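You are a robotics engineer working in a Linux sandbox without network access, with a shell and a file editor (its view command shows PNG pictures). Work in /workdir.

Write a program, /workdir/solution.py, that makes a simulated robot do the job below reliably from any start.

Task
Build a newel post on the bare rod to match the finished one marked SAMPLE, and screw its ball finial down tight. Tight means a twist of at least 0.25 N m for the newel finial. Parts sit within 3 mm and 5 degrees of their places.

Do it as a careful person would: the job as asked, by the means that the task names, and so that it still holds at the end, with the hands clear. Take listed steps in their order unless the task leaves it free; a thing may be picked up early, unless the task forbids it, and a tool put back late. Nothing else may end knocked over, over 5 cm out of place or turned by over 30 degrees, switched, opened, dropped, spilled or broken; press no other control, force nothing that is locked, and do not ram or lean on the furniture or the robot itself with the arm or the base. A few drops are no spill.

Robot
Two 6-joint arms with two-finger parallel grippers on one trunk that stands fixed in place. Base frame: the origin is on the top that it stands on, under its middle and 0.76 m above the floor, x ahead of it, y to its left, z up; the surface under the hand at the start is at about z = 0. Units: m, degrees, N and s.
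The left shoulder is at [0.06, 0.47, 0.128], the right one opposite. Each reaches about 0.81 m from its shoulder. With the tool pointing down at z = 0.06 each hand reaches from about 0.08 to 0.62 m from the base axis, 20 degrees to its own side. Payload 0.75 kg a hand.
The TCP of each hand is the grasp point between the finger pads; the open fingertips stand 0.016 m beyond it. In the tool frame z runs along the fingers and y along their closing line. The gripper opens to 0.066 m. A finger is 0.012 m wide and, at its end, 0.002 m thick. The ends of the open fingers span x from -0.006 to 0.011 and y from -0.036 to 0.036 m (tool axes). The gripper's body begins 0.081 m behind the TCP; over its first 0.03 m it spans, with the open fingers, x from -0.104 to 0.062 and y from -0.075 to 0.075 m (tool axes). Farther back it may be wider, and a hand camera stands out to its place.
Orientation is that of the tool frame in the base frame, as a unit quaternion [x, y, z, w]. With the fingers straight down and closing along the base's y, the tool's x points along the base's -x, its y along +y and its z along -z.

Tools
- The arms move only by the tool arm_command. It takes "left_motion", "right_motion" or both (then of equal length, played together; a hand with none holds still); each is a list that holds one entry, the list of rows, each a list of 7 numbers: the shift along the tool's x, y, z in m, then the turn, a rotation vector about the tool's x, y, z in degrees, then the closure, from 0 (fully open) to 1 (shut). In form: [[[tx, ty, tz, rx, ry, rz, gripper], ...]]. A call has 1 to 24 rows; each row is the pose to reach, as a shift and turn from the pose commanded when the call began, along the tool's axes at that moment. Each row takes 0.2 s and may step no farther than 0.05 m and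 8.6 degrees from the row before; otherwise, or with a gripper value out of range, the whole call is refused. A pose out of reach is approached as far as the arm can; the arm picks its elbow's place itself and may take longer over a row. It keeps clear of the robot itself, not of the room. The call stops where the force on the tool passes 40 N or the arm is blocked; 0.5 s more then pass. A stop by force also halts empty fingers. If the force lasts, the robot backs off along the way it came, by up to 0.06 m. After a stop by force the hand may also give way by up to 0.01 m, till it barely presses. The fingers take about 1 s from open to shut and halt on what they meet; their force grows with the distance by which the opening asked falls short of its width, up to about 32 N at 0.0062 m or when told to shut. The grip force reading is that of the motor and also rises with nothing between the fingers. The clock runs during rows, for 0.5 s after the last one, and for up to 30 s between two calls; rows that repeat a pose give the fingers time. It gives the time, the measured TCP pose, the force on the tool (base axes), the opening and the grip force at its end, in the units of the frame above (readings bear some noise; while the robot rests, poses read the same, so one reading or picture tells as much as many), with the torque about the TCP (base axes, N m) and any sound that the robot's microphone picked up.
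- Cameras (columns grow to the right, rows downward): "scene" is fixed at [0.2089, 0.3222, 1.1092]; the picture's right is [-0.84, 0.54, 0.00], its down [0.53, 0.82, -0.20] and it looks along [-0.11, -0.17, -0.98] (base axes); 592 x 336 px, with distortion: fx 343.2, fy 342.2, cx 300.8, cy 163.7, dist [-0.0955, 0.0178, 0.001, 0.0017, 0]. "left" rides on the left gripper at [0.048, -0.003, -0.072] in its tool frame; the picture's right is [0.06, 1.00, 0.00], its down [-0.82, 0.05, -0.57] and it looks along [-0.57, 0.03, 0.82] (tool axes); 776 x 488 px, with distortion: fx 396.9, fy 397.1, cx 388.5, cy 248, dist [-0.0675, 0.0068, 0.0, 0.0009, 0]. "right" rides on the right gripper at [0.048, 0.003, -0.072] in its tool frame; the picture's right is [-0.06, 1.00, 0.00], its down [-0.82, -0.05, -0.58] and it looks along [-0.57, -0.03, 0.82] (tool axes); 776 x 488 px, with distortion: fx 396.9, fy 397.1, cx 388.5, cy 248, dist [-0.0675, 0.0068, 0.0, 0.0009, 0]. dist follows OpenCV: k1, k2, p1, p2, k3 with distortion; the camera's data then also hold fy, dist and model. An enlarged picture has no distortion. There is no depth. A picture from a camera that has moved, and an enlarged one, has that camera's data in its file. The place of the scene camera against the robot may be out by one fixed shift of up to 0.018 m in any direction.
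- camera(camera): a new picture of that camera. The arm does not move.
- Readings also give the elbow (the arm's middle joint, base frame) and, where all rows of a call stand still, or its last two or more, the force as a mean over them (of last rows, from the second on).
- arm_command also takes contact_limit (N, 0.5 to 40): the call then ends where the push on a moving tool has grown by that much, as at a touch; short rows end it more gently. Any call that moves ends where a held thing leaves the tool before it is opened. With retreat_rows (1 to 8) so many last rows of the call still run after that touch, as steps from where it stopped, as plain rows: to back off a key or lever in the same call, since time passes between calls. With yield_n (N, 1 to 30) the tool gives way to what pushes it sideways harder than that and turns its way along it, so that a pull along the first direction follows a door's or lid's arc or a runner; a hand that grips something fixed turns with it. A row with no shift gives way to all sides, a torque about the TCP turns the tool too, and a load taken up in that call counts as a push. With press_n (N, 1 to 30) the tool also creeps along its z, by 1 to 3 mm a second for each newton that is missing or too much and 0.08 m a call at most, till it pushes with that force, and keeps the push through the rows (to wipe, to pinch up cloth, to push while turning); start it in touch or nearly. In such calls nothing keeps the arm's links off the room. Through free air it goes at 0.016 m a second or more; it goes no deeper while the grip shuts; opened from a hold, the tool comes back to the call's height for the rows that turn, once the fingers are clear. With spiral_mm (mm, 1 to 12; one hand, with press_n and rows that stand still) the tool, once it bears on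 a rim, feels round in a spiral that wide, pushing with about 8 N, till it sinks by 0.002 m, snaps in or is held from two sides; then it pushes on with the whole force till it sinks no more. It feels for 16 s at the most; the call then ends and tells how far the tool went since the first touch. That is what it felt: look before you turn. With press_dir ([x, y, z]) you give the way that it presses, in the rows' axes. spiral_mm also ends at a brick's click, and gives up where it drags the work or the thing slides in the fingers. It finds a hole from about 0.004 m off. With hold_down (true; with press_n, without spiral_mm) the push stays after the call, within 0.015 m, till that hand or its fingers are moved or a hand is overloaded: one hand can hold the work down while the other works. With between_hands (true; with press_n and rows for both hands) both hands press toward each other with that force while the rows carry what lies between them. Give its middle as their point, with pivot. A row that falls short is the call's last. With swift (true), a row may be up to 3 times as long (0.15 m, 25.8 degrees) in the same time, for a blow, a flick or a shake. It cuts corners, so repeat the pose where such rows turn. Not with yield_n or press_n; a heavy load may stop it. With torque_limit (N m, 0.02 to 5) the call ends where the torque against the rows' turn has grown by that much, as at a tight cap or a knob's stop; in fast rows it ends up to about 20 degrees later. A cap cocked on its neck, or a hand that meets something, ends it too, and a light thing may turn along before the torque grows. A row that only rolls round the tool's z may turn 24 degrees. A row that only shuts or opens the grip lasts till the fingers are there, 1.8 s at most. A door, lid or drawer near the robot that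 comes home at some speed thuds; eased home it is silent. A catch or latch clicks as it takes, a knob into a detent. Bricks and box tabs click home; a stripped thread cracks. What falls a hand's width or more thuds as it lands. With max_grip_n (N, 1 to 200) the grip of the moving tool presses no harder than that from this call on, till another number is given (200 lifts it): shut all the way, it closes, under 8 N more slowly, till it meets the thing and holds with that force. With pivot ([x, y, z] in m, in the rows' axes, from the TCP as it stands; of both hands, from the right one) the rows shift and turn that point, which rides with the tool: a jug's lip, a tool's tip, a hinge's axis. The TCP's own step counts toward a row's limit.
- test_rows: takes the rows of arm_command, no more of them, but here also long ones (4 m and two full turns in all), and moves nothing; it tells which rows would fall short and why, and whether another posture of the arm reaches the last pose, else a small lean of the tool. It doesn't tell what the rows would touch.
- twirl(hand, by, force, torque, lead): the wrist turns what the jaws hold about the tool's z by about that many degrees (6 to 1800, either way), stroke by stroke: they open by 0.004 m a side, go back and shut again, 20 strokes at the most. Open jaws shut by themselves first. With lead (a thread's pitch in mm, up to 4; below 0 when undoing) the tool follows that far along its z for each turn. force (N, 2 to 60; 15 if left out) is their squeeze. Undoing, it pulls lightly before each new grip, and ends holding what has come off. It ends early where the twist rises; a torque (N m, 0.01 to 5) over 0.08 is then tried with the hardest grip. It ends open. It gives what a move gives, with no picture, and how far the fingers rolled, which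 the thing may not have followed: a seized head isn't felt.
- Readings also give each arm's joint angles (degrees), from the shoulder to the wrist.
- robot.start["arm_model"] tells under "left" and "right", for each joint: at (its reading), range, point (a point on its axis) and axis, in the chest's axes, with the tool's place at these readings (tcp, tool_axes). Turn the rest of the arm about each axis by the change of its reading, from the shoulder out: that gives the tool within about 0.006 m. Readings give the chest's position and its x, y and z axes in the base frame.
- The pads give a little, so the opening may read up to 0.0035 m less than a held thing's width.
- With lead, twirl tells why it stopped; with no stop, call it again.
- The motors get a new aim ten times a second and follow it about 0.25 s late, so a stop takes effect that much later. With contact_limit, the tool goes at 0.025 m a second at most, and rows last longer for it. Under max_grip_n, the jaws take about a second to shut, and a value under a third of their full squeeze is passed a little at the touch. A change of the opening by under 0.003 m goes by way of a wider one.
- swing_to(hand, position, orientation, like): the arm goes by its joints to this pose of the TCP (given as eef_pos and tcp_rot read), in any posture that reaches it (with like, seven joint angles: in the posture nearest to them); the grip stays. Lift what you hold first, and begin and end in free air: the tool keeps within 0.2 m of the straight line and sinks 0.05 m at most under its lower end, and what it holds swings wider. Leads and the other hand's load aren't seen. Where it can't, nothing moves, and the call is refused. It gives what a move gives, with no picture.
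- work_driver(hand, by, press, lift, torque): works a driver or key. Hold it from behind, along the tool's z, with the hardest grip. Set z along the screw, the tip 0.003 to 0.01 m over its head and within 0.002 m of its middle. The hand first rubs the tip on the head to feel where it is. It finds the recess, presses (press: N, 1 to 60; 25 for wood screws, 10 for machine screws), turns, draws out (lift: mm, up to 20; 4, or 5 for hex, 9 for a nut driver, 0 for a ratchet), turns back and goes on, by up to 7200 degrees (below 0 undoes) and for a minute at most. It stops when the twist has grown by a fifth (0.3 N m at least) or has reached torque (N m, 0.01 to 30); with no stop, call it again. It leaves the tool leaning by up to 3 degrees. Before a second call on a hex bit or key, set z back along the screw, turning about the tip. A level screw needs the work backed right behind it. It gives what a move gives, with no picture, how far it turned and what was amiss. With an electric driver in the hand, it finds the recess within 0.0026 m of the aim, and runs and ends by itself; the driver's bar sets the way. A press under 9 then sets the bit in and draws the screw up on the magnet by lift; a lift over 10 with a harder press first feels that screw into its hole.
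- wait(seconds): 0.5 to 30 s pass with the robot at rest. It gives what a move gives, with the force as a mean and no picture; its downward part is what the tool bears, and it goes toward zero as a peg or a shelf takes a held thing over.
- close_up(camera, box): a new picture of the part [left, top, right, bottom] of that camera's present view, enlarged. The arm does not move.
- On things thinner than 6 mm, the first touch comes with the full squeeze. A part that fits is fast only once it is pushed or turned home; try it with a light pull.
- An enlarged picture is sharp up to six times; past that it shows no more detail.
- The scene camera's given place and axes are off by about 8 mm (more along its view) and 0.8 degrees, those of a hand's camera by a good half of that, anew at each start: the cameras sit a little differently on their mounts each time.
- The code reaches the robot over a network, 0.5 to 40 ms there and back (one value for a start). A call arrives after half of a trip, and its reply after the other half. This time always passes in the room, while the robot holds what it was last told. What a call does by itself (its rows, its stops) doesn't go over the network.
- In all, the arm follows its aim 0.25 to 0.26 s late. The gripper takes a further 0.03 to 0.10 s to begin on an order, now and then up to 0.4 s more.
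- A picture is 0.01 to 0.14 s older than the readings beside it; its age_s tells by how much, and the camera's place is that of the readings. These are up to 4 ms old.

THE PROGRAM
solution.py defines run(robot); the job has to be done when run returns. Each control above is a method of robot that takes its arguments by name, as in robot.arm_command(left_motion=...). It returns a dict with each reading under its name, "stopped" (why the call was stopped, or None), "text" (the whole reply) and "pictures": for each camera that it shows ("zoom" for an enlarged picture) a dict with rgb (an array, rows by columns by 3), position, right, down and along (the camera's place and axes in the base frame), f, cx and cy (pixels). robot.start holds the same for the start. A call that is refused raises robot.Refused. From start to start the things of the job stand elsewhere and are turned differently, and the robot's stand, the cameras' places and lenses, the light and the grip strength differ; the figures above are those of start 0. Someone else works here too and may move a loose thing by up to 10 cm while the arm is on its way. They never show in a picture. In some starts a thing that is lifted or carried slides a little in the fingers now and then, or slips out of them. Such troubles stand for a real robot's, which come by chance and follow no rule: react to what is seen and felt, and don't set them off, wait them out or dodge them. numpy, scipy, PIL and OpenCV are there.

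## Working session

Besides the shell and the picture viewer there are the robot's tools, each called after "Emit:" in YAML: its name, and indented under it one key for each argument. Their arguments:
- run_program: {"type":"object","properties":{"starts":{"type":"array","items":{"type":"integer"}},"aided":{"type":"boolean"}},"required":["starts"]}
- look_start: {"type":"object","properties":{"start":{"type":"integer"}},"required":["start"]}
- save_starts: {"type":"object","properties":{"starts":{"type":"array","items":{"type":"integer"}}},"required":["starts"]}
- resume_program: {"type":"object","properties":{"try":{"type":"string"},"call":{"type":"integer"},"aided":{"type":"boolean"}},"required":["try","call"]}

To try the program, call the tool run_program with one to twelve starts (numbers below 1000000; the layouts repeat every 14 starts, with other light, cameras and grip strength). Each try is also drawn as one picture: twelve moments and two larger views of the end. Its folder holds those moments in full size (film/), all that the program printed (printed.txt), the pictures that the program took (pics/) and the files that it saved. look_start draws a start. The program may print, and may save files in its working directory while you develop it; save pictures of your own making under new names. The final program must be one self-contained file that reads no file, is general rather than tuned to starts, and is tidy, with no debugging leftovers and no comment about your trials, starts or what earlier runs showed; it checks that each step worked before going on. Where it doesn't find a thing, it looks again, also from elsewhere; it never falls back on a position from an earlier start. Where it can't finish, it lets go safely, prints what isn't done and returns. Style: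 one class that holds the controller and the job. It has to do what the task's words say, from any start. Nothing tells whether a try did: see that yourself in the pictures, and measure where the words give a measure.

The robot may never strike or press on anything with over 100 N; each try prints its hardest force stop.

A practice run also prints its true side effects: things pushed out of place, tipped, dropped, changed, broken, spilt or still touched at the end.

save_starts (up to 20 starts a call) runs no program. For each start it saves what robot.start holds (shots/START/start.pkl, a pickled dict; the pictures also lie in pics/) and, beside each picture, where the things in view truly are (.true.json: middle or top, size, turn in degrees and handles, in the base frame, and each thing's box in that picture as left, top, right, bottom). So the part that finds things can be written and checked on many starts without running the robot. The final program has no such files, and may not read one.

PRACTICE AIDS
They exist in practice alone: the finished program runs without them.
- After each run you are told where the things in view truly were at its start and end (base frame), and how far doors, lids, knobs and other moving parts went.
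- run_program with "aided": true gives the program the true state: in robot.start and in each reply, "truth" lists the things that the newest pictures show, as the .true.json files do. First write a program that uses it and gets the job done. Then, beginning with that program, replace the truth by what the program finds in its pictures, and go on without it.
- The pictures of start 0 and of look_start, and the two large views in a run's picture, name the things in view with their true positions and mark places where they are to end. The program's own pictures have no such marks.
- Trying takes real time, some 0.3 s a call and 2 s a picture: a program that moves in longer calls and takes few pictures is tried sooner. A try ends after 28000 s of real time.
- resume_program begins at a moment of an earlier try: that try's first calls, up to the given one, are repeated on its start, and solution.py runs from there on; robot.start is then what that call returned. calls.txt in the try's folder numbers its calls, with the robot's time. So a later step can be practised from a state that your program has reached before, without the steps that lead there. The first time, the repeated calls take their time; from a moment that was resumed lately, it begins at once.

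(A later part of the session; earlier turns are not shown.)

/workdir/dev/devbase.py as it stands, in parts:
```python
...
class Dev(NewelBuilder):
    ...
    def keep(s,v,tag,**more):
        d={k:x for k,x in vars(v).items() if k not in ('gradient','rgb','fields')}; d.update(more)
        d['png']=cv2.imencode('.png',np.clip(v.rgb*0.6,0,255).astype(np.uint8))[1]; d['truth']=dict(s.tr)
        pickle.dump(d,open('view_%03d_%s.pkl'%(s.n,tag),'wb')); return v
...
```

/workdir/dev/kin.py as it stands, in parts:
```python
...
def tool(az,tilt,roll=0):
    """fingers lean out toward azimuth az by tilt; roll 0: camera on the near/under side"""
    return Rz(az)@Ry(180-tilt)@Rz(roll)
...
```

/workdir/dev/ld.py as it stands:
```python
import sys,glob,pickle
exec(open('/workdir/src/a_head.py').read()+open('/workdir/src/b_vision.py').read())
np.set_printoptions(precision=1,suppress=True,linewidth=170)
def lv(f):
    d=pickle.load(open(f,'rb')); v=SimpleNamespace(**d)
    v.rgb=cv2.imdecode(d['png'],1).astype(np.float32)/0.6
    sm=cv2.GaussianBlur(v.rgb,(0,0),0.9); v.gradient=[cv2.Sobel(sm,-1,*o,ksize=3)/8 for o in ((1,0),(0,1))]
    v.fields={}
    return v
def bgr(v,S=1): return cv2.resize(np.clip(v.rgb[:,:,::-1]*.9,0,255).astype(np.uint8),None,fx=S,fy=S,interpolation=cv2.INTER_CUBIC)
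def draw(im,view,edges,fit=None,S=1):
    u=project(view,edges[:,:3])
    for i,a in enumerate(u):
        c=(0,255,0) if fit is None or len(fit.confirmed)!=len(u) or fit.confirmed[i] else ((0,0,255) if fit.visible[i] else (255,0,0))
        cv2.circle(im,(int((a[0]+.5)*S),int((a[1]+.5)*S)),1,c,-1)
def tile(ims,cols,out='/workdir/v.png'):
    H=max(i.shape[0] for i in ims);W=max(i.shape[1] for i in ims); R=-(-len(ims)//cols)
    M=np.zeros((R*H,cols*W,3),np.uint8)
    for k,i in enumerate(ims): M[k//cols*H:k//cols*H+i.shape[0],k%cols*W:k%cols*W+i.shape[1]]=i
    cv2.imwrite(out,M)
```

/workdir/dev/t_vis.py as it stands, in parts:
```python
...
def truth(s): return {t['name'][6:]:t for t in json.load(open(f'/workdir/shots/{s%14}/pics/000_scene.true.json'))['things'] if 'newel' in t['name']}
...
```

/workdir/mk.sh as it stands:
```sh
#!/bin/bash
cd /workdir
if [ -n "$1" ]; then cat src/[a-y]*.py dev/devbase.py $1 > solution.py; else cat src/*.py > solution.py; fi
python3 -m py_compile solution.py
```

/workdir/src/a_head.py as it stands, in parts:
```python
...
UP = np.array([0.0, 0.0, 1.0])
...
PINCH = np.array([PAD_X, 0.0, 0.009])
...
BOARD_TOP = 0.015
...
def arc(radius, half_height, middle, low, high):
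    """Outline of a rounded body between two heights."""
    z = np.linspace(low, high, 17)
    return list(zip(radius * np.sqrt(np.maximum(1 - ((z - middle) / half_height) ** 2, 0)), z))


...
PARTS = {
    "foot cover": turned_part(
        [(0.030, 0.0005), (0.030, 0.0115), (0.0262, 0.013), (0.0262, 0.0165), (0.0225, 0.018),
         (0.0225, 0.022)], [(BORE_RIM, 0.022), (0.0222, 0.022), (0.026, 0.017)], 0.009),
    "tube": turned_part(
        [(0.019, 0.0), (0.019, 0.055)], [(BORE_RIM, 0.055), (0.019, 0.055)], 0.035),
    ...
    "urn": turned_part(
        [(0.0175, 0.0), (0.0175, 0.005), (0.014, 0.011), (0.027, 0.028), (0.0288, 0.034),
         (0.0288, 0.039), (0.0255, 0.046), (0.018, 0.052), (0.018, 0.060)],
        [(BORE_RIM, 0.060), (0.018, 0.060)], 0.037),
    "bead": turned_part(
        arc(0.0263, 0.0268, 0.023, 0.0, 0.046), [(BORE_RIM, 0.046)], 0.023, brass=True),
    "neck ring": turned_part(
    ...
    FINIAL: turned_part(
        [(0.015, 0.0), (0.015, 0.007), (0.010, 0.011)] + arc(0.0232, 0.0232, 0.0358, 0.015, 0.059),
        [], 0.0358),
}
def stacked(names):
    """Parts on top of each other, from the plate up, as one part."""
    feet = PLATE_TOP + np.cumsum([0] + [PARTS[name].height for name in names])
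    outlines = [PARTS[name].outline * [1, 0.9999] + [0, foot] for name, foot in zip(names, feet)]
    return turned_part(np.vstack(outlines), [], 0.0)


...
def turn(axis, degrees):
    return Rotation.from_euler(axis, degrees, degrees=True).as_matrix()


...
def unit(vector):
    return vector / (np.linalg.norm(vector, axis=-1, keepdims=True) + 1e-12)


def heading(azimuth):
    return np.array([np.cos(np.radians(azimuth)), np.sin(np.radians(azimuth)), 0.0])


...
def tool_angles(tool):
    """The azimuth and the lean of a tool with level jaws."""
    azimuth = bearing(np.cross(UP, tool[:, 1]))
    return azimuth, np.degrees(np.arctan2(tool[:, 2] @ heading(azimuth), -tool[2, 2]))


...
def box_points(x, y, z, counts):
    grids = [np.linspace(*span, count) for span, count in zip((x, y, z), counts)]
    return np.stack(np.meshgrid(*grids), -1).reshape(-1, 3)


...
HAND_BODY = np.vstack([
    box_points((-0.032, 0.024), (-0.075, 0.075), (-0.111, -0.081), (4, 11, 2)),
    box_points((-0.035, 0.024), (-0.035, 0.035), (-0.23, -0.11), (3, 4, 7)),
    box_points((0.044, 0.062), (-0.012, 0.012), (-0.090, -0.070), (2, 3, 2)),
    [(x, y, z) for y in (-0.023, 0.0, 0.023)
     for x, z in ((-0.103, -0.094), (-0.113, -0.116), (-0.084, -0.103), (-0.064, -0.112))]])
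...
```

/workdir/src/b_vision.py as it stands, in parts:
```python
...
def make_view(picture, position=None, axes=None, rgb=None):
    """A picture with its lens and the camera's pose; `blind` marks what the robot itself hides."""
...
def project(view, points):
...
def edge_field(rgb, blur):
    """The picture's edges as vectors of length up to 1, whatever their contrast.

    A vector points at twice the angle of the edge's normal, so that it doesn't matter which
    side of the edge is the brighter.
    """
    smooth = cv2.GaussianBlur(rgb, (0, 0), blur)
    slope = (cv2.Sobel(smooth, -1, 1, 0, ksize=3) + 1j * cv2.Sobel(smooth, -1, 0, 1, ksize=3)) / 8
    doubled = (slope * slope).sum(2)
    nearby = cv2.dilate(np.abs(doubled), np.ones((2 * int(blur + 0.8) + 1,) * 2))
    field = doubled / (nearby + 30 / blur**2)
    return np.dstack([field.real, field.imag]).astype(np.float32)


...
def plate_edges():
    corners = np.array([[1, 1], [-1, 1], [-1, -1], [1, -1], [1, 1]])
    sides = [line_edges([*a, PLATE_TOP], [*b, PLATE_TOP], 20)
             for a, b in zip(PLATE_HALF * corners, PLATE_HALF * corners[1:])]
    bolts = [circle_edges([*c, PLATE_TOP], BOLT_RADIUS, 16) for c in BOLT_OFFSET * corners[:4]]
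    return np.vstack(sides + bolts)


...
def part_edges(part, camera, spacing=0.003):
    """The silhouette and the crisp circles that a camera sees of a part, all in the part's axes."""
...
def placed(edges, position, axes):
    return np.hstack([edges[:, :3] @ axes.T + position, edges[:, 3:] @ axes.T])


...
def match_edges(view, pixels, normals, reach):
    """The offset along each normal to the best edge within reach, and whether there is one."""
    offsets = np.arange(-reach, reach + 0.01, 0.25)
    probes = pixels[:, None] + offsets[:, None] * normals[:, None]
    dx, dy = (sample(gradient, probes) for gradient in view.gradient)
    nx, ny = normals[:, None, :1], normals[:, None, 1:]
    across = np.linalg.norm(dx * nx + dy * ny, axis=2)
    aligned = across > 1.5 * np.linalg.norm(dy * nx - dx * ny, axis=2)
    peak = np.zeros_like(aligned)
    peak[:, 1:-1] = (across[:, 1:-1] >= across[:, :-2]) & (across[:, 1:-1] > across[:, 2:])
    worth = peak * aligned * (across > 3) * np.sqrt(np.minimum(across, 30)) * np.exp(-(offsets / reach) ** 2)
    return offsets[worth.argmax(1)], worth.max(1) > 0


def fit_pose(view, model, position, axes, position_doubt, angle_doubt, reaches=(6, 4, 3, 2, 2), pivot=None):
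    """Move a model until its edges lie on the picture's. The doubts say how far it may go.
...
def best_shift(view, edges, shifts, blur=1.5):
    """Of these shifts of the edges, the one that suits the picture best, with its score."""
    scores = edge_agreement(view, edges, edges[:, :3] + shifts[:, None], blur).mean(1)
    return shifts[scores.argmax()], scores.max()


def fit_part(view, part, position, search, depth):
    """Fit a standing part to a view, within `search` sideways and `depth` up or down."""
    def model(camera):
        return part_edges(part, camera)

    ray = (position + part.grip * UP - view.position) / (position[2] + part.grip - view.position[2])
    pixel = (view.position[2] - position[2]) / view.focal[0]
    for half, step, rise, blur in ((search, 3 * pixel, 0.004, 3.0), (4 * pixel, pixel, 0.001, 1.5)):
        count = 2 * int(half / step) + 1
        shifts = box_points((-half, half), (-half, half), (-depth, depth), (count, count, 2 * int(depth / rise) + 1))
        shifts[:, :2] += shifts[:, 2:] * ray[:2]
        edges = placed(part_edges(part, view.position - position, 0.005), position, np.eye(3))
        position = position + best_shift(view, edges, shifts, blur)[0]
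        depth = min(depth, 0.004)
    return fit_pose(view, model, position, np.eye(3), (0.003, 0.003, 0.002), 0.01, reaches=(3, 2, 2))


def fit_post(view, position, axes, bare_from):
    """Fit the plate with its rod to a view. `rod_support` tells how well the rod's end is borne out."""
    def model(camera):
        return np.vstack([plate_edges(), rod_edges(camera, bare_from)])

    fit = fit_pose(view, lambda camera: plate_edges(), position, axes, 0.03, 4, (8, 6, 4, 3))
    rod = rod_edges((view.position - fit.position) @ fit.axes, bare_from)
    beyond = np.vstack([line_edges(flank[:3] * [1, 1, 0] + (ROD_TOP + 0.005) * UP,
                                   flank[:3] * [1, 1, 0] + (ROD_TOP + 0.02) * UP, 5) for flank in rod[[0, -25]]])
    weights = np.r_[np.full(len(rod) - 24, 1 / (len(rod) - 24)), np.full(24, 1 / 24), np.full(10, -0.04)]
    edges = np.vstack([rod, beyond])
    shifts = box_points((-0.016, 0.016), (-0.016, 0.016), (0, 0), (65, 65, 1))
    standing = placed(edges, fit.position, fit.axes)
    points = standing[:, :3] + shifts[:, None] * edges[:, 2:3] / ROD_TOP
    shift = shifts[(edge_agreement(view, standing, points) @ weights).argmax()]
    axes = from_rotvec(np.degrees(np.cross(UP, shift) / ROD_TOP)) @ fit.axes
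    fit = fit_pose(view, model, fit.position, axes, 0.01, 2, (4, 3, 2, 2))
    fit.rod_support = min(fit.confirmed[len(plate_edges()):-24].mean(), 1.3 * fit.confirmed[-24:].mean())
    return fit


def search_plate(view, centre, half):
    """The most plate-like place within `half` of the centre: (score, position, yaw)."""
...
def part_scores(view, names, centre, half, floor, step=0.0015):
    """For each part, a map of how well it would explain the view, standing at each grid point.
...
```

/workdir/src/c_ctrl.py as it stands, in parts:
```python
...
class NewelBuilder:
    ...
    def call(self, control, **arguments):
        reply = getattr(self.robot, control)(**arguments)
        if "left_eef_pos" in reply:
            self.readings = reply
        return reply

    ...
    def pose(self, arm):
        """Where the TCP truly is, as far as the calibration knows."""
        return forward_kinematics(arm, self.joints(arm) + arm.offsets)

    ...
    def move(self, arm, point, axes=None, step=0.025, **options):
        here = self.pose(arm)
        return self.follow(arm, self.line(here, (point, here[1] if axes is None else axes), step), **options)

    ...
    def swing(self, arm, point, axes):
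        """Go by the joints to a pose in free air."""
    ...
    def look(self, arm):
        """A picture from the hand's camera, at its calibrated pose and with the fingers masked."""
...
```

```bash
cd /workdir && cat > dev/t_ov.py <<'E'
exec(open('/workdir/dev/ld.py').read())
ims=[]
for f in sys.argv[1:]:
    v=lv(glob.glob('/workdir/runs/'+f+'*')[0]); p=v.tool[0]+v.tool[1]@PINCH
    name=min((n for n in PARTS if n in v.truth and v.truth[n]['centre'][2]<.07),key=lambda n:np.linalg.norm(np.array(v.truth[n]['centre'][:2])-p[:2])); P=PARTS[name]
    fit=fit_part(v,P,np.array([*p[:2],v.truth[name]['foot_top_z'][0]]),.01,.006); print(f,name,fit.position*1000,'%.2f'%fit.support)
    im=bgr(v,2); draw(im,v,placed(part_edges(P,v.position-fit.position),fit.position,np.eye(3)),fit,2)
    c=(project(v,fit.position+P.grip*UP)*2).astype(int); ims.append(im[max(c[1]-300,0):c[1]+300,c[0]-300:c[0]+300])
tile(ims,3)
E
ls runs/013_start1 | grep pick | tr '\n' ' '; python3 dev/t_ov.py 013_start1/view_019 013_start1/view_081 013_start1/view_119 015_start1/view_021 015_start1/view_017 013_start0/view_081 013_start1/view_149 013_start1/view_18[1-5]_pick 013_start1/view_051
```

```text
view_011_pick.pkl view_013_pick.pkl view_015_pick.pkl view_017_pick.pkl view_019_pick.pkl view_045_pick.pkl view_047_pick.pkl view_049_pick.pkl view_051_pick.pkl view_053_pick.pkl view_079_pick.pkl view_081_pick.pkl view_083_pick.pkl view_085_pick.pkl view_087_pick.pkl view_113_pick.pkl view_115_pick.pkl view_117_pick.pkl view_119_pick.pkl view_121_pick.pkl view_147_pick.pkl view_149_pick.pkl view_151_pick.pkl view_153_pick.pkl view_155_pick.pkl view_181_pick.pkl view_183_pick.pkl view_185_pick.pkl view_187_pick.pkl view_189_pick.pkl view_215_pick.pkl view_217_pick.pkl view_219_pick.pkl view_221_pick.pkl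 view_223_pick.pkl 013_start1/view_019 foot cover [ 93.5 123.4   6.3] 0.49
013_start1/view_081 collar [ 29.  282.9  10.8] 0.87
013_start1/view_119 urn [160.3 202.1  12.9] 0.60
015_start1/view_021 foot cover [ 91.4 131.1  18.4] 0.89
015_start1/view_017 foot cover [ 93.4 130.4  18.5] 0.88
013_start0/view_081 collar [ 32.4 290.4  12.5] 0.88
013_start1/view_149 bead [ 77.1 220.4  10.7] 0.72
013_start1/view_18[1-5]_pick neck ring [ 14.1 159.7  10. ] 0.91
013_start1/view_051 tube [160.4 286.8  10.4] 0.59
```

View /workdir/v.png

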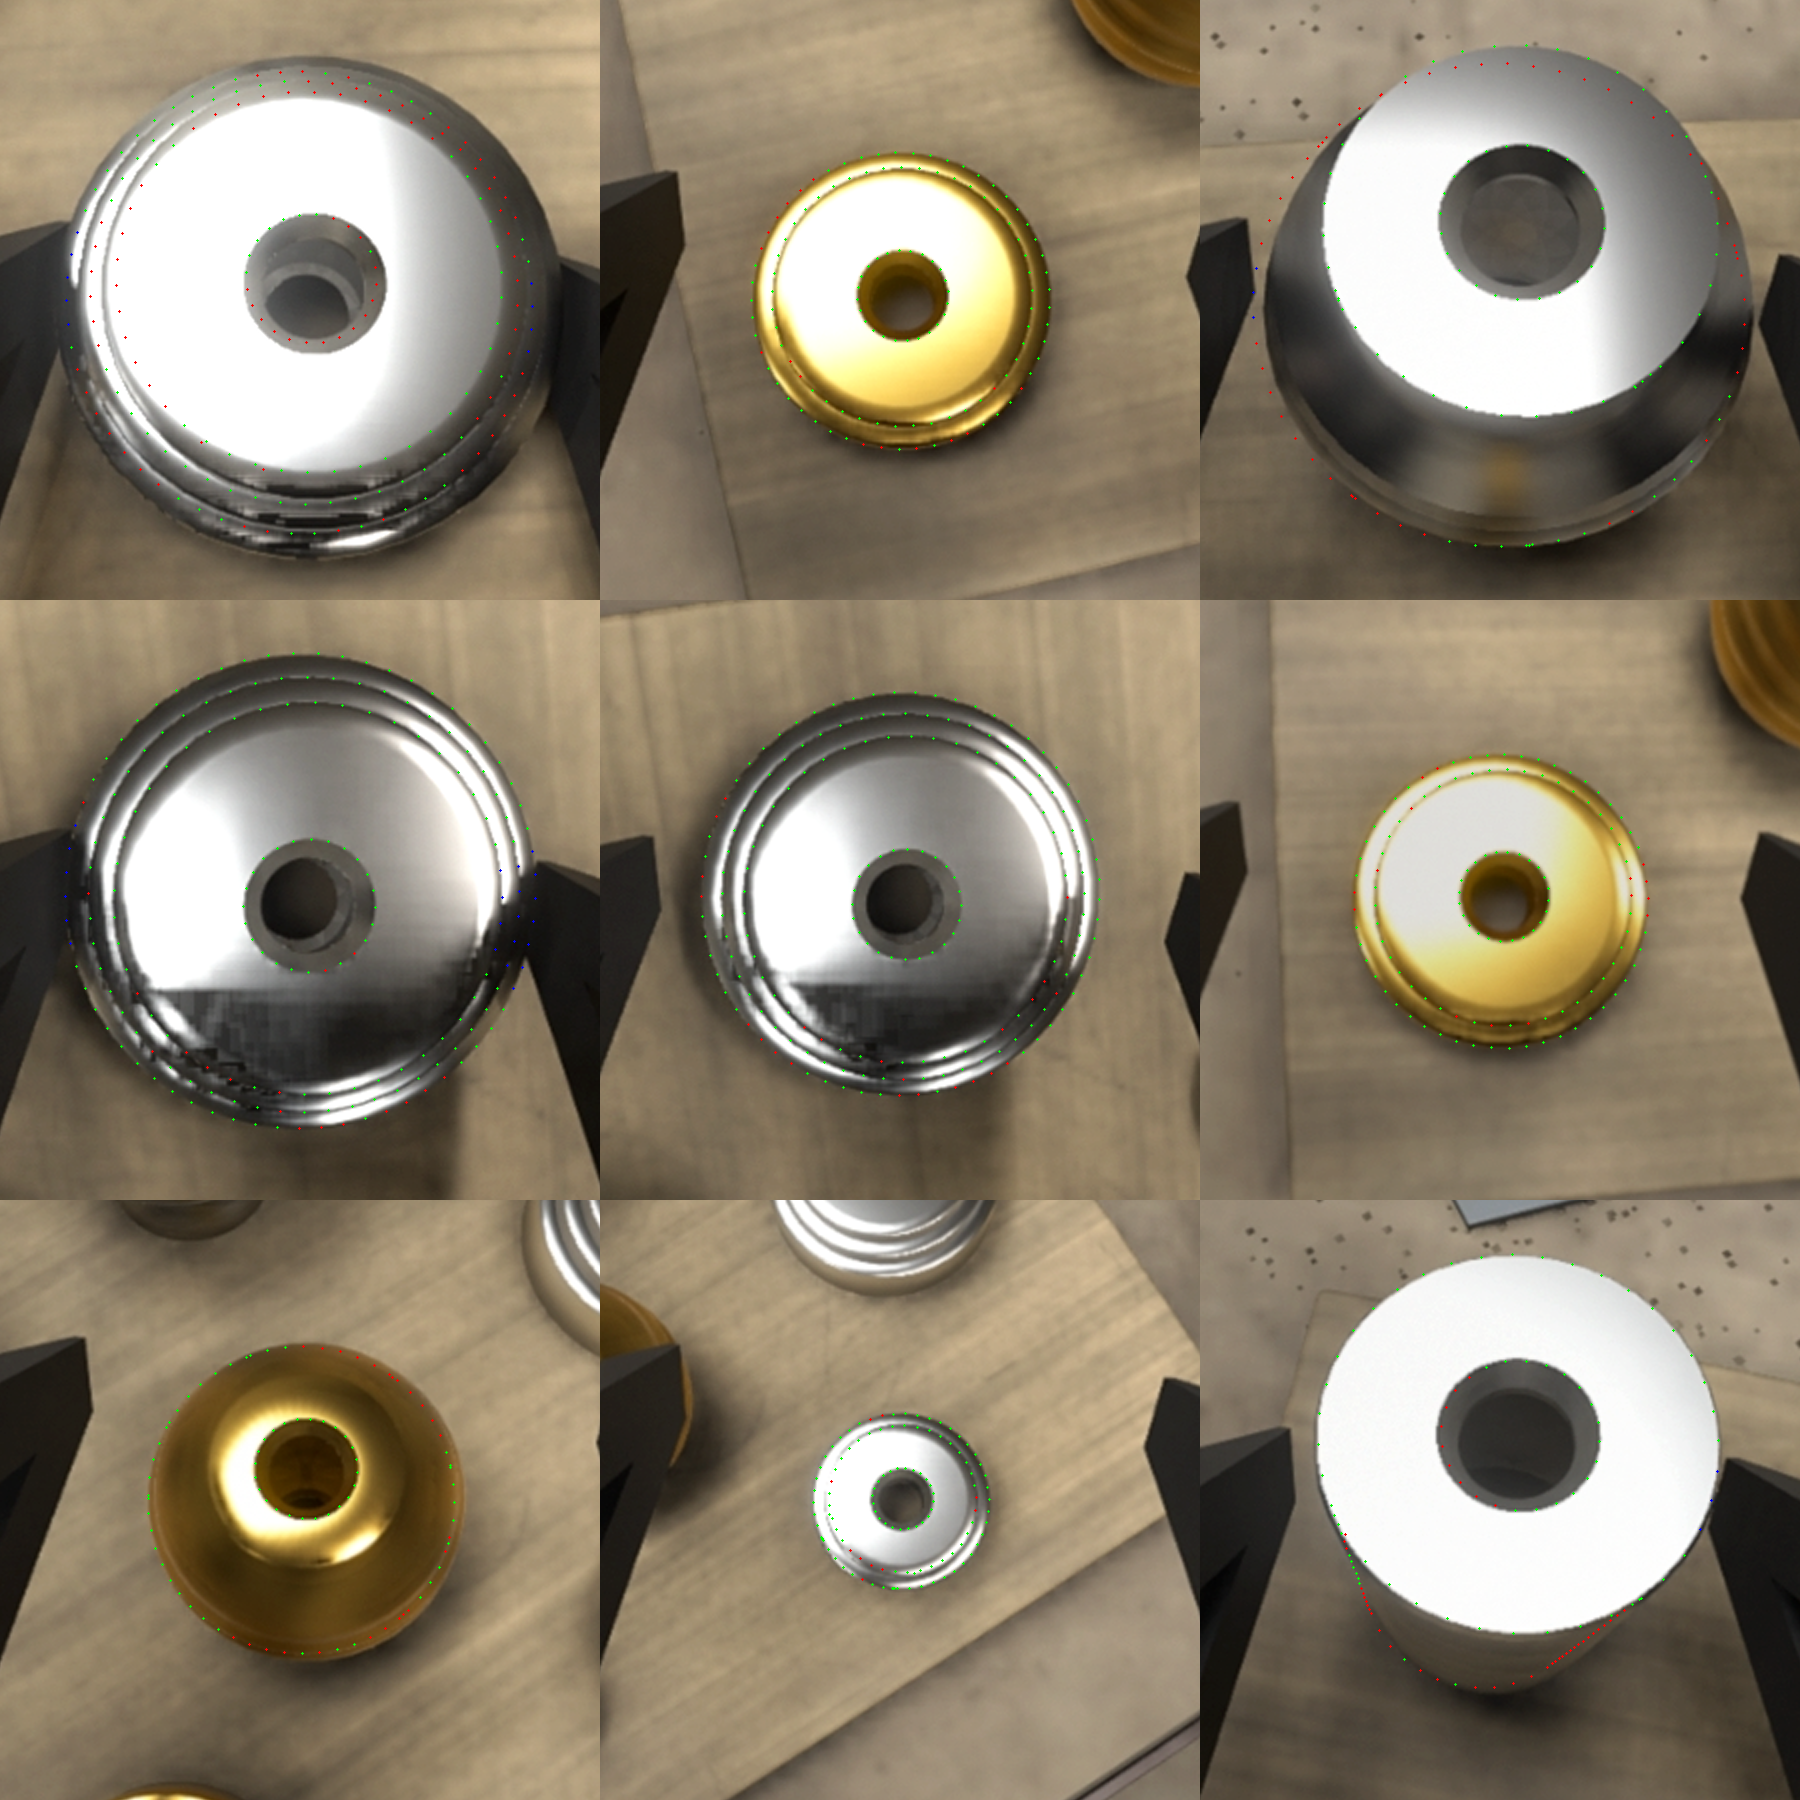

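```bash
cd /workdir && cat > dev/e12.py <<'E'
def side(a,spot,b,dist,z,aimz):
    along=unit(spot+aimz*UP-(spot+dist*heading(b)+z*UP)); right=unit(np.cross(UP,along)); cam=np.stack([right,np.cross(along,right),along],1)
    T=cam@a.mount_axes.T; return spot+dist*heading(b)+z*UP-T@a.mount,T
def run(robot):
    d=Dev(robot); L,R=d.arms
    d.move(R,d.pose(R)[0]*[1,1,0]+.36*UP,step=.04)
    S=np.array([.121,-.325,0])
    for b,z in ((25,.2),(40,.16)):
        d.swing(R,*side(R,S,b,.3,z,.135)); v=d.look(R)
        for k,(y0,y1) in enumerate(((20,200),(150,330),(280,460))):
            r=d.call('close_up',camera='right',box=[268,y0,508,y1]); d.keep(make_view(r['pictures']['zoom']),'zoom',raw=make_view(d.call('camera',camera='right')['pictures']['right']).axes)
E
./mk.sh dev/e12.py; python3 - <<'E'
exec(open('/workdir/dev/ld.py').read())
v=lv('runs/016_start17/view_034_run.pkl'); print(v.position,v.tool[0],tool_angles(v.tool[1]), (HAND_BODY@v.tool[1].T+v.tool[0])[:,2].min())
E
```

```text
[ 0.4 -0.3  0.2] [ 0.3 -0.3  0.2] (np.float64(12.755924174414051), np.float64(-33.86194405627147)) 0.23946043633960595
```

Emit:
run_program:
  starts: [17]
  aided: true

```text
start 17: the program crashed; ended at 5 s after 9 calls; force stops 0; side effects: none; picture: runs/018_start17/film.png
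truly, at the start (base frame, m): newel foot plate middle [0.139, -0.037, 0.118], turned -95.0 degrees; newel foot cover middle [0.09, 0.13, 0.026], turned -81.0 degrees; newel tube middle [0.133, 0.299, 0.043], turned -81.0 degrees; newel collar middle [0.005, 0.279, 0.023], turned -81.0 degrees; newel urn middle [0.147, 0.216, 0.045], turned -81.0 degrees; newel bead middle [0.063, 0.222, 0.038], turned -81.0 degrees; newel neck ring middle [0.01, 0.158, 0.023], turned -81.0 degrees; newel finial middle [0.171, 0.133, 0.045], turned -81.0 degrees; gear wheel middle [0.512, -0.521, 0.04], turned -90.0 degrees; cement flake middle [0.394, -0.38, 0.002], turned 29.0 degrees; clamp nut middle [0.34, 0.317, 0.03], turned -6.0 degrees; cement flake middle [0.458, -0.39, 0.002], turned 71.0 degrees; gate clamp middle [0.374, 0.335, 0.026], turned -6.0 degrees; cement flake middle [0.448, -0.354, 0.002], turned 48.0 degrees; cement flake middle [0.482, -0.376, 0.002], turned -57.0 degrees; stone chip middle [0.291, 0.323, 0.006], turned -1.0 degrees
truly, at the end (base frame, m): newel foot plate middle [0.139, -0.037, 0.118], turned -95.0 degrees; newel foot cover middle [0.09, 0.13, 0.026], turned -81.0 degrees; newel tube middle [0.133, 0.299, 0.043], turned -81.0 degrees; newel collar middle [0.005, 0.279, 0.023], turned -81.0 degrees; newel urn middle [0.147, 0.216, 0.045], turned -81.0 degrees; newel bead middle [0.063, 0.222, 0.038], turned -81.0 degrees; newel neck ring middle [0.01, 0.158, 0.023], turned -81.0 degrees; newel finial middle [0.171, 0.133, 0.045], turned -81.0 degrees; scrap plate middle [0.296, -0.242, 0.002], turned -90.0 degrees; angle iron middle [0.299, -0.159, 0.018], turned 171.0 degrees; stone chip middle [0.31, -0.12, 0.008], turned -59.0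 degrees; rusty plate middle [0.296, -0.332, 0.002], turned -90.0 degrees; stone chip middle [0.349, -0.123, 0.005], turned -80.0 degrees; stone chip middle [0.433, -0.227, 0.004], turned -67.0 degrees; stone chip middle [0.426, -0.159, 0.004], turned -76.0 degrees; stone chip middle [0.384, -0.115, 0.004], turned 4.0 degrees
Traceback (most recent call last):
  File "solution.py", line 912, in run
    d.swing(R,*side(R,S,b,.3,z,.135)); v=d.look(R)
    ~~~~~~~^^^^^^^^^^^^^^^^^^^^^^^^^^
  File "solution.py", line 647, in swing
    _, command = self.aim(arm, before, point, axes)
                 ~~~~~~~~^^^^^^^^^^^^^^^^^^^^^^^^^^
  File "solution.py", line 563, in aim
    raise JobError(f"the {arm.hand} arm can't reach {np.round(point, 3)}")
<run_path>.JobError: the right arm can't reach [ 0.3 -0.2  0.1]
```

```bash
cd /workdir && ls runs/018_start17; cat > dev/t_prof.py <<'E'
exec(open('/workdir/dev/ld.py').read())
fs=sorted(glob.glob('/workdir/runs/018_start17/view_*')); v=lv(fs[0]); Z=[lv(f) for f in fs[1:]]
whole=stacked(list(PARTS))
s,p,yaw=search_plate(v,np.array([.12,-.32,0]),.06); print(s,p*1000,yaw)
fit=fit_pose(v,lambda c:plate_edges(),p,turn('z',yaw),.03,4,(8,6,4,3)); print(fit.support)
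fit=fit_pose(v,lambda c:np.vstack([plate_edges(),part_edges(whole,c)]),fit.position,fit.axes,.02,3,(12,8,6,4,3,2)); print(fit.support,fit.position*1000,fit.axes[:,2]*57)
ims=[]
for z in Z:
    z.blind[:]=0
    f=fit_pose(z,lambda c:part_edges(whole,c,.001),fit.position,fit.axes,.002,.3,(8,6,4,3)); print(f.support,(f.position-fit.position)*1000)
    im=bgr(z,2); e=placed(part_edges(whole,(z.position-f.position)@f.axes,.001),f.position,f.axes); draw(im,z,e,None,2)
    im=im[::-1,::-1]; w=im.shape[1]; ims.append(im[:,w//2-330:w//2+330].copy())
tile(ims,3)
E
python3 dev/t_prof.py
```

```text
calls.txt
dev.log
film
film.png
joints.log
pics
printed.txt
solution.py
view_003_run.pkl
view_005_zoom.pkl
view_007_zoom.pkl
view_009_zoom.pkl
0.3869117 [ 112. -322.    0.] 15
0.9097222222222222
0.7846153846153846 [ 125.2 -315.4    7.9] [ 1.2 -1.5 57. ]
0.7174490699734277 [-1.7  0.2  0.8]
0.7169421487603306 [-2.5 -0.2  0. ]
0.6192560175054704 [-0.7  1.6  0.6]
```

View /workdir/v.png

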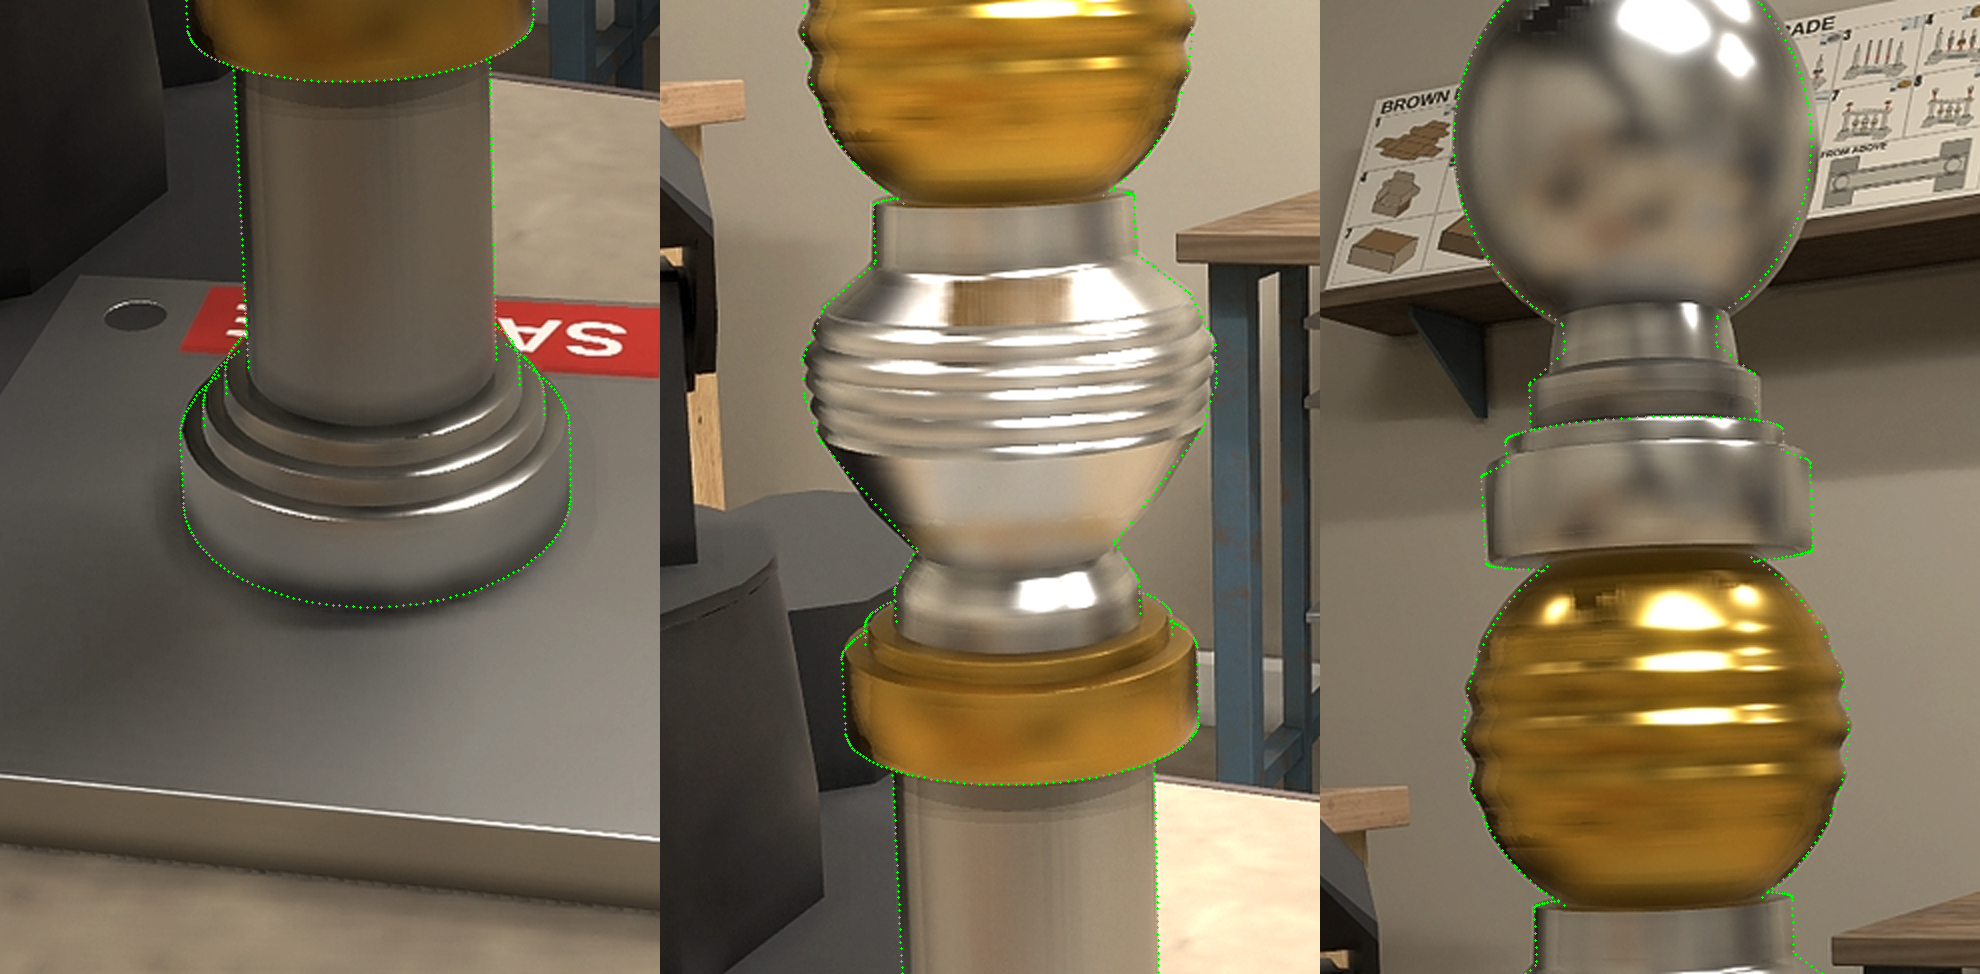

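```bash
cd /workdir && python3 - <<'E'
import re
a=open('src/a_head.py').read()
a=a.replace('''[(0.015, 0.0), (0.015, 0.007), (0.010, 0.011)] + arc(0.0232, 0.0232, 0.0358, 0.015, 0.059),
        [], 0.0358),''','''[(0.015, 0.0), (0.015, 0.007), (0.0122, 0.008)] + arc(0.0235, 0.0235, 0.0355, 0.015, 0.059),
        [], 0.0355),''')
a=a.replace('''[(0.0175, 0.0), (0.0175, 0.005), (0.014, 0.011), (0.027, 0.028), (0.0288, 0.034),
         (0.0288, 0.039), (0.0255, 0.046), (0.018, 0.052), (0.018, 0.060)],''','''[(0.017, 0.0), (0.017, 0.005), (0.014, 0.011), (0.027, 0.028), (0.0286, 0.034),
         (0.0286, 0.039), (0.0255, 0.046), (0.018, 0.052), (0.018, 0.060)],''')
a=a.replace('arc(0.0263, 0.0268','arc(0.0266, 0.0266')
open('src/a_head.py','w').write(a)
E
python3 dev/t_pick.py '01[3457]*' | head -7
python3 - <<'E'
b=open('/workdir/src/b_vision.py').read()
old=b[b.index('    smooth = cv2.GaussianBlur(rgb, (0, 0), blur)\n    slope'):b.index('    return np.dstack([field.real')]
new='''    def doubled_slope(width):
        smooth = cv2.GaussianBlur(rgb, (0, 0), width)
        slope = (cv2.Sobel(smooth, -1, 1, 0, ksize=3) + 1j * cv2.Sobel(smooth, -1, 0, 1, ksize=3)) / 8
        return (slope * slope).sum(2)

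    sharp, soft = doubled_slope(blur), doubled_slope(3 * blur)
    nearby = cv2.dilate(np.abs(sharp), np.ones((2 * int(blur + 0.8) + 1,) * 2))
    field = sharp / (0.8 * nearby + 2 * np.abs(soft) + 20 / blur**2)
'''
b=b.replace(old,new)
old=b[b.index('    peak = np.zeros_like(aligned)'):b.index('    return offsets[worth.argmax(1)]')]
new='''    centre = across[:, 12:-12]
    peak = (centre >= across[:, 11:-13]) & (centre > across[:, 13:-11]) & aligned[:, 12:-12]
    crispness = centre - (across[:, :-24] + across[:, 24:]) / 3
    offsets = offsets[12:-12]
    worth = peak * np.sqrt(np.clip(crispness - 1, 0, 20)) * np.exp(-(offsets / reach) ** 2)
'''
b=b.replace(old,new).replace('offsets = np.arange(-reach, reach + 0.01, 0.25)','offsets = np.arange(-reach - 3, reach + 3.01, 0.25)')
open('/workdir/src/b_vision.py','w').write(b)
E
python3 dev/t_pick.py '01[3457]*'
```

```text
foot cover  n 25 spread>1: 11  sup mean 0.67 min 0.45  dz -3.6 sd 4.9
tube        n 20 spread>1: 0  sup mean 0.80 min 0.57  dz -2.9 sd 2.2
collar      n 15 spread>1: 7  sup mean 0.79 min 0.48  dz -4.8 sd 3.9
urn         n 15 spread>1: 0  sup mean 0.75 min 0.59  dz -1.1 sd 1.0
bead        n 15 spread>1: 0  sup mean 0.82 min 0.60  dz -0.3 sd 1.3
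neck ring   n 15 spread>1: 3  sup mean 0.76 min 0.51  dz -3.0 sd 3.4
finial      n 25 spread>1: 9  sup mean 0.73 min 0.38  dz 0.1 sd 4.2
foot cover  n 25 spread>1: 15  sup mean 0.64 min 0.43  dz -2.7 sd 4.4
tube        n 20 spread>1: 0  sup mean 0.79 min 0.56  dz -2.9 sd 2.2
collar      n 15 spread>1: 3  sup mean 0.81 min 0.49  dz -3.1 sd 2.5
urn         n 15 spread>1: 1  sup mean 0.73 min 0.58  dz -1.1 sd 1.0
bead        n 15 spread>1: 1  sup mean 0.81 min 0.58  dz -0.5 sd 1.6
neck ring   n 15 spread>1: 2  sup mean 0.72 min 0.61  dz -3.0 sd 3.2
finial      n 25 spread>1: 8  sup mean 0.76 min 0.38  dz 1.0 sd 2.5
013_start0/view_011 foot cover 13.6 0.58; 013_start0/view_015 foot cover 0.1 0.59; 013_start0/view_017 foot cover 1.5 0.55; 013_start0/view_019 foot cover 1.2 0.54; 013_start0/view_119 urn 0.0 0.58; 013_start0/view_121 urn 0.0 0.60; 013_start0/view_155 bead 0.1 0.58; 013_start1/view_011 foot cover 5.3 0.79; 013_start1/view_013 foot cover 3.4 0.64; 013_start1/view_015 foot cover 13.3 0.56; 013_start1/view_017 foot cover 11.6 0.48; 013_start1/view_019 foot cover 0.2 0.43; 013_start1/view_051 tube 0.1 0.56; 013_start1/view_079 collar 3.2 0.83;
```

```bash
cd /workdir && python3 - <<'E'
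b=open('/workdir/src/b_vision.py').read()
old=b[b.index('def fit_part('):b.index('def fit_post(')]
new='''def fit_part(view, part, position, search, depth):
    """Fit a standing part to a view, within `search` sideways and `depth` up or down."""
    def shifted(start, half, step, blur):
        count = 2 * int(half / step) + 1
        edges = placed(part_edges(part, view.position - start, 0.004), start, np.eye(3))
        shift, score = best_shift(view, edges, box_points((-half, half), (-half, half), (0, 0), (count, count, 1)), blur)
        return score, start + shift

    sight = position + part.grip * UP - view.position
    pixel = np.linalg.norm(sight) / view.focal[0]
    if search > 20 * pixel:
        position = shifted(position, search, 3 * pixel, 3.0)[1]
    rises = np.linspace(-depth, depth, 2 * int(np.ceil(depth * 0.00012 / pixel**2 / 1000 * 2)) + 1)
    guesses = [shifted(position + rise * sight / sight[2], min(search, 20 * pixel), 1.5 * pixel, 1.5) for rise in rises]
    fits = [fit_pose(view, lambda camera: part_edges(part, camera), start, np.eye(3), (0.003, 0.003, 0.002), (0.3, 0.3, 0.01), (3, 2, 2))
            for _, start in sorted(guesses, key=lambda guess: -guess[0])[:3]]
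    return max(fits, key=lambda fit: fit.support)


'''
new=new.replace("2 * int(np.ceil(depth * 0.00012 / pixel**2 / 1000 * 2)) + 1","2 * int(np.ceil(depth * part.radius / np.linalg.norm(sight) / pixel / 2)) + 1")
open('/workdir/src/b_vision.py','w').write(b.replace(old,new))
E
time python3 dev/t_pick.py '01[3457]*'; python3 dev/t_pick.py '01[457]*'
```

```text
foot cover  n 25 spread>1: 9  sup mean 0.74 min 0.56  dz -1.6 sd 4.2
tube        n 20 spread>1: 0  sup mean 0.82 min 0.56  dz -2.9 sd 2.3
collar      n 15 spread>1: 3  sup mean 0.85 min 0.74  dz -3.0 sd 2.4
urn         n 15 spread>1: 1  sup mean 0.78 min 0.59  dz -1.2 sd 1.2
bead        n 15 spread>1: 0  sup mean 0.84 min 0.62  dz -0.3 sd 1.3
neck ring   n 15 spread>1: 7  sup mean 0.74 min 0.67  dz -2.4 sd 2.3
finial      n 25 spread>1: 2  sup mean 0.87 min 0.78  dz 1.9 sd 1.4
013_start0/view_013 foot cover 2.0 0.68; 013_start0/view_017 foot cover 2.1 0.59; 013_start0/view_019 foot cover 1.0 0.57; 013_start0/view_119 urn 0.0 0.59; 013_start0/view_181 neck ring 2.6 0.73; 013_start0/view_183 neck ring 1.5 0.72; 013_start1/view_011 foot cover 4.0 0.79; 013_start1/view_015 foot cover 13.4 0.56; 013_start1/view_017 foot cover 1.9 0.62; 013_start1/view_019 foot cover 0.8 0.58; 013_start1/view_051 tube 0.1 0.56; 013_start1/view_181 neck ring 5.9 0.81; 013_start1/view_183 neck ring 2.4 0.70; 013_start1/view_185 neck ring 1.7 0.67;
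foot cover  n 10 spread>1: 3  sup mean 0.81 min 0.73  dz -0.7 sd 5.0
tube        n 5 spread>1: 0  sup mean 0.96 min 0.87  dz -0.1 sd 0.8
finial      n 10 spread>1: 2  sup mean 0.87 min 0.78  dz 2.8 sd 0.7
014_start1/view_011 foot cover 7.9 0.86; 015_start1/view_013 foot cover 8.2 0.86; 015_start1/view_015 foot cover 10.3 0.74;
real	1m19.127s
user	2m24.702s
sys	0m2.707s
```

```bash
cd /workdir && cat > dev/t_surv.py <<'E'
exec(open('/workdir/dev/ld.py').read())
import time
names=list(PARTS)
for s in (16,17,20,22,23,24):
    V=[lv(glob.glob('/workdir/runs/016_start%d/view_%03d*'%(s,n))[0]) for n in (16,18,20)]
    T={n:np.array(V[-1].truth[n]['centre'][:2]) for n in names}
    for use in ([0],[1],[0,1,2]):
        t=time.time(); S={n:0 for n in names}; W={n:0 for n in names}
        for i in use:
            g,sc,sh=part_scores(V[i],names,np.array([.11,.2,0]),.17,BOARD_TOP,.002)
            for n in names: S[n]=S[n]+sc[n]; W[n]=W[n]+sh[n]
        out=[]
        for n in names:
            m=S[n]/np.maximum(W[n],.7*len(use)); near=np.linalg.norm(g[...,:2]-T[n],axis=2)<.025
            k=np.unravel_index(np.where(near,-1,m).argmax(),m.shape); who=min(names,key=lambda o:np.linalg.norm(T[o]-g[k][:2]))
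            out.append('%s %.2f/%.2f(%s)'%(n[:4],m[near].max(),m[~near].max(),who[:4] if np.linalg.norm(T[who]-g[k][:2])<.03 else '-'))
        print(s,len(use),*out,'%.1fs'%(time.time()-t))
E
python3 dev/t_surv.py
```

```text
16 1 foot 0.49/0.50(urn) tube 0.61/0.59(urn) coll 0.40/0.35(bead) urn 0.69/0.48(foot) bead 0.62/0.25(coll) neck 0.49/0.53(tube) fini 0.56/0.43(neck) 1.4s
16 1 foot 0.42/0.44(urn) tube 0.69/0.56(urn) coll 0.57/0.39(bead) urn 0.58/0.43(foot) bead 0.72/0.33(coll) neck 0.46/0.49(urn) fini 0.47/0.48(urn) 1.5s
16 3 foot 0.35/0.31(coll) tube 0.55/0.43(urn) coll 0.39/0.26(bead) urn 0.46/0.30(tube) bead 0.53/0.19(coll) neck 0.39/0.26(tube) fini 0.39/0.33(foot) 4.4s
17 1 foot 0.50/0.44(urn) tube 0.66/0.52(urn) coll 0.33/0.37(bead) urn 0.69/0.42(foot) bead 0.61/0.16(coll) neck 0.48/0.54(tube) fini 0.48/0.55(coll) 1.4s
17 1 foot 0.42/0.48(urn) tube 0.64/0.61(urn) coll 0.55/0.40(bead) urn 0.65/0.44(foot) bead 0.66/0.24(coll) neck 0.45/0.47(coll) fini 0.50/0.48(urn) 1.4s
17 3 foot 0.42/0.33(coll) tube 0.48/0.46(urn) coll 0.42/0.28(bead) urn 0.56/0.24(tube) bead 0.59/0.05(coll) neck 0.42/0.34(foot) fini 0.44/0.35(urn) 4.3s
20 1 foot 0.40/0.42(urn) tube 0.57/0.49(coll) coll 0.42/0.36(bead) urn 0.66/0.35(foot) bead 0.64/0.25(coll) neck 0.53/0.54(tube) fini 0.52/0.49(coll) 1.5s
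20 1 foot 0.41/0.50(urn) tube 0.63/0.59(urn) coll 0.50/0.42(bead) urn 0.58/0.42(foot) bead 0.63/0.14(coll) neck 0.46/0.49(urn) fini 0.33/0.60(foot) 1.4s
20 3 foot 0.38/0.31(coll) tube 0.45/0.49(urn) coll 0.36/0.29(bead) urn 0.46/0.21(tube) bead 0.49/0.00(coll) neck 0.41/0.31(coll) fini 0.39/0.33(tube) 4.3s
22 1 foot 0.38/0.42(coll) tube 0.63/0.54(coll) coll 0.34/0.38(bead) urn 0.56/0.36(tube) bead 0.63/0.16(coll) neck 0.51/0.50(tube) fini 0.44/0.52(coll) 1.4s
22 1 foot 0.26/0.51(urn) tube 0.63/0.65(urn) coll 0.45/0.42(bead) urn 0.66/0.43(tube) bead 0.66/0.12(bead) neck 0.41/0.56(coll) fini 0.17/0.52(coll) 1.4s
22 3 foot 0.27/0.34(coll) tube 0.42/0.38(urn) coll 0.22/0.25(bead) urn 0.42/0.29(tube) bead 0.44/0.10(bead) neck 0.37/0.40(coll) fini 0.35/0.41(foot) 4.3s
23 1 foot 0.46/0.42(coll) tube 0.53/0.55(urn) coll 0.46/0.39(bead) urn 0.62/0.44(foot) bead 0.61/0.31(coll) neck 0.43/0.52(tube) fini 0.48/0.57(foot) 1.3s
23 1 foot 0.38/0.48(urn) tube 0.63/0.56(urn) coll 0.49/0.44(bead) urn 0.58/0.43(foot) bead 0.70/0.22(coll) neck 0.43/0.50(urn) fini 0.32/0.49(foot) 1.5s
23 3 foot 0.32/0.26(coll) tube 0.28/0.36(urn) coll 0.30/0.30(bead) urn 0.30/0.24(tube) bead 0.36/0.09(coll) neck 0.31/0.24(tube) fini 0.30/0.34(tube) 4.2s
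24 1 foot 0.38/0.44(urn) tube 0.60/0.48(coll) coll 0.44/0.34(bead) urn 0.64/0.38(foot) bead 0.62/0.30(coll) neck 0.51/0.52(tube) fini 0.51/0.45(neck) 1.4s
24 1 foot 0.43/0.53(urn) tube 0.68/0.68(urn) coll 0.53/0.43(bead) urn 0.64/0.43(foot) bead 0.64/0.22(coll) neck 0.50/0.49(urn) fini 0.38/0.47(urn) 1.4s
24 3 foot 0.38/0.32(coll) tube 0.46/0.46(urn) coll 0.35/0.27(bead) urn 0.45/0.22(tube) bead 0.46/0.07(coll) neck 0.41/0.28(tube) fini 0.33/0.35(urn) 4.4s
```

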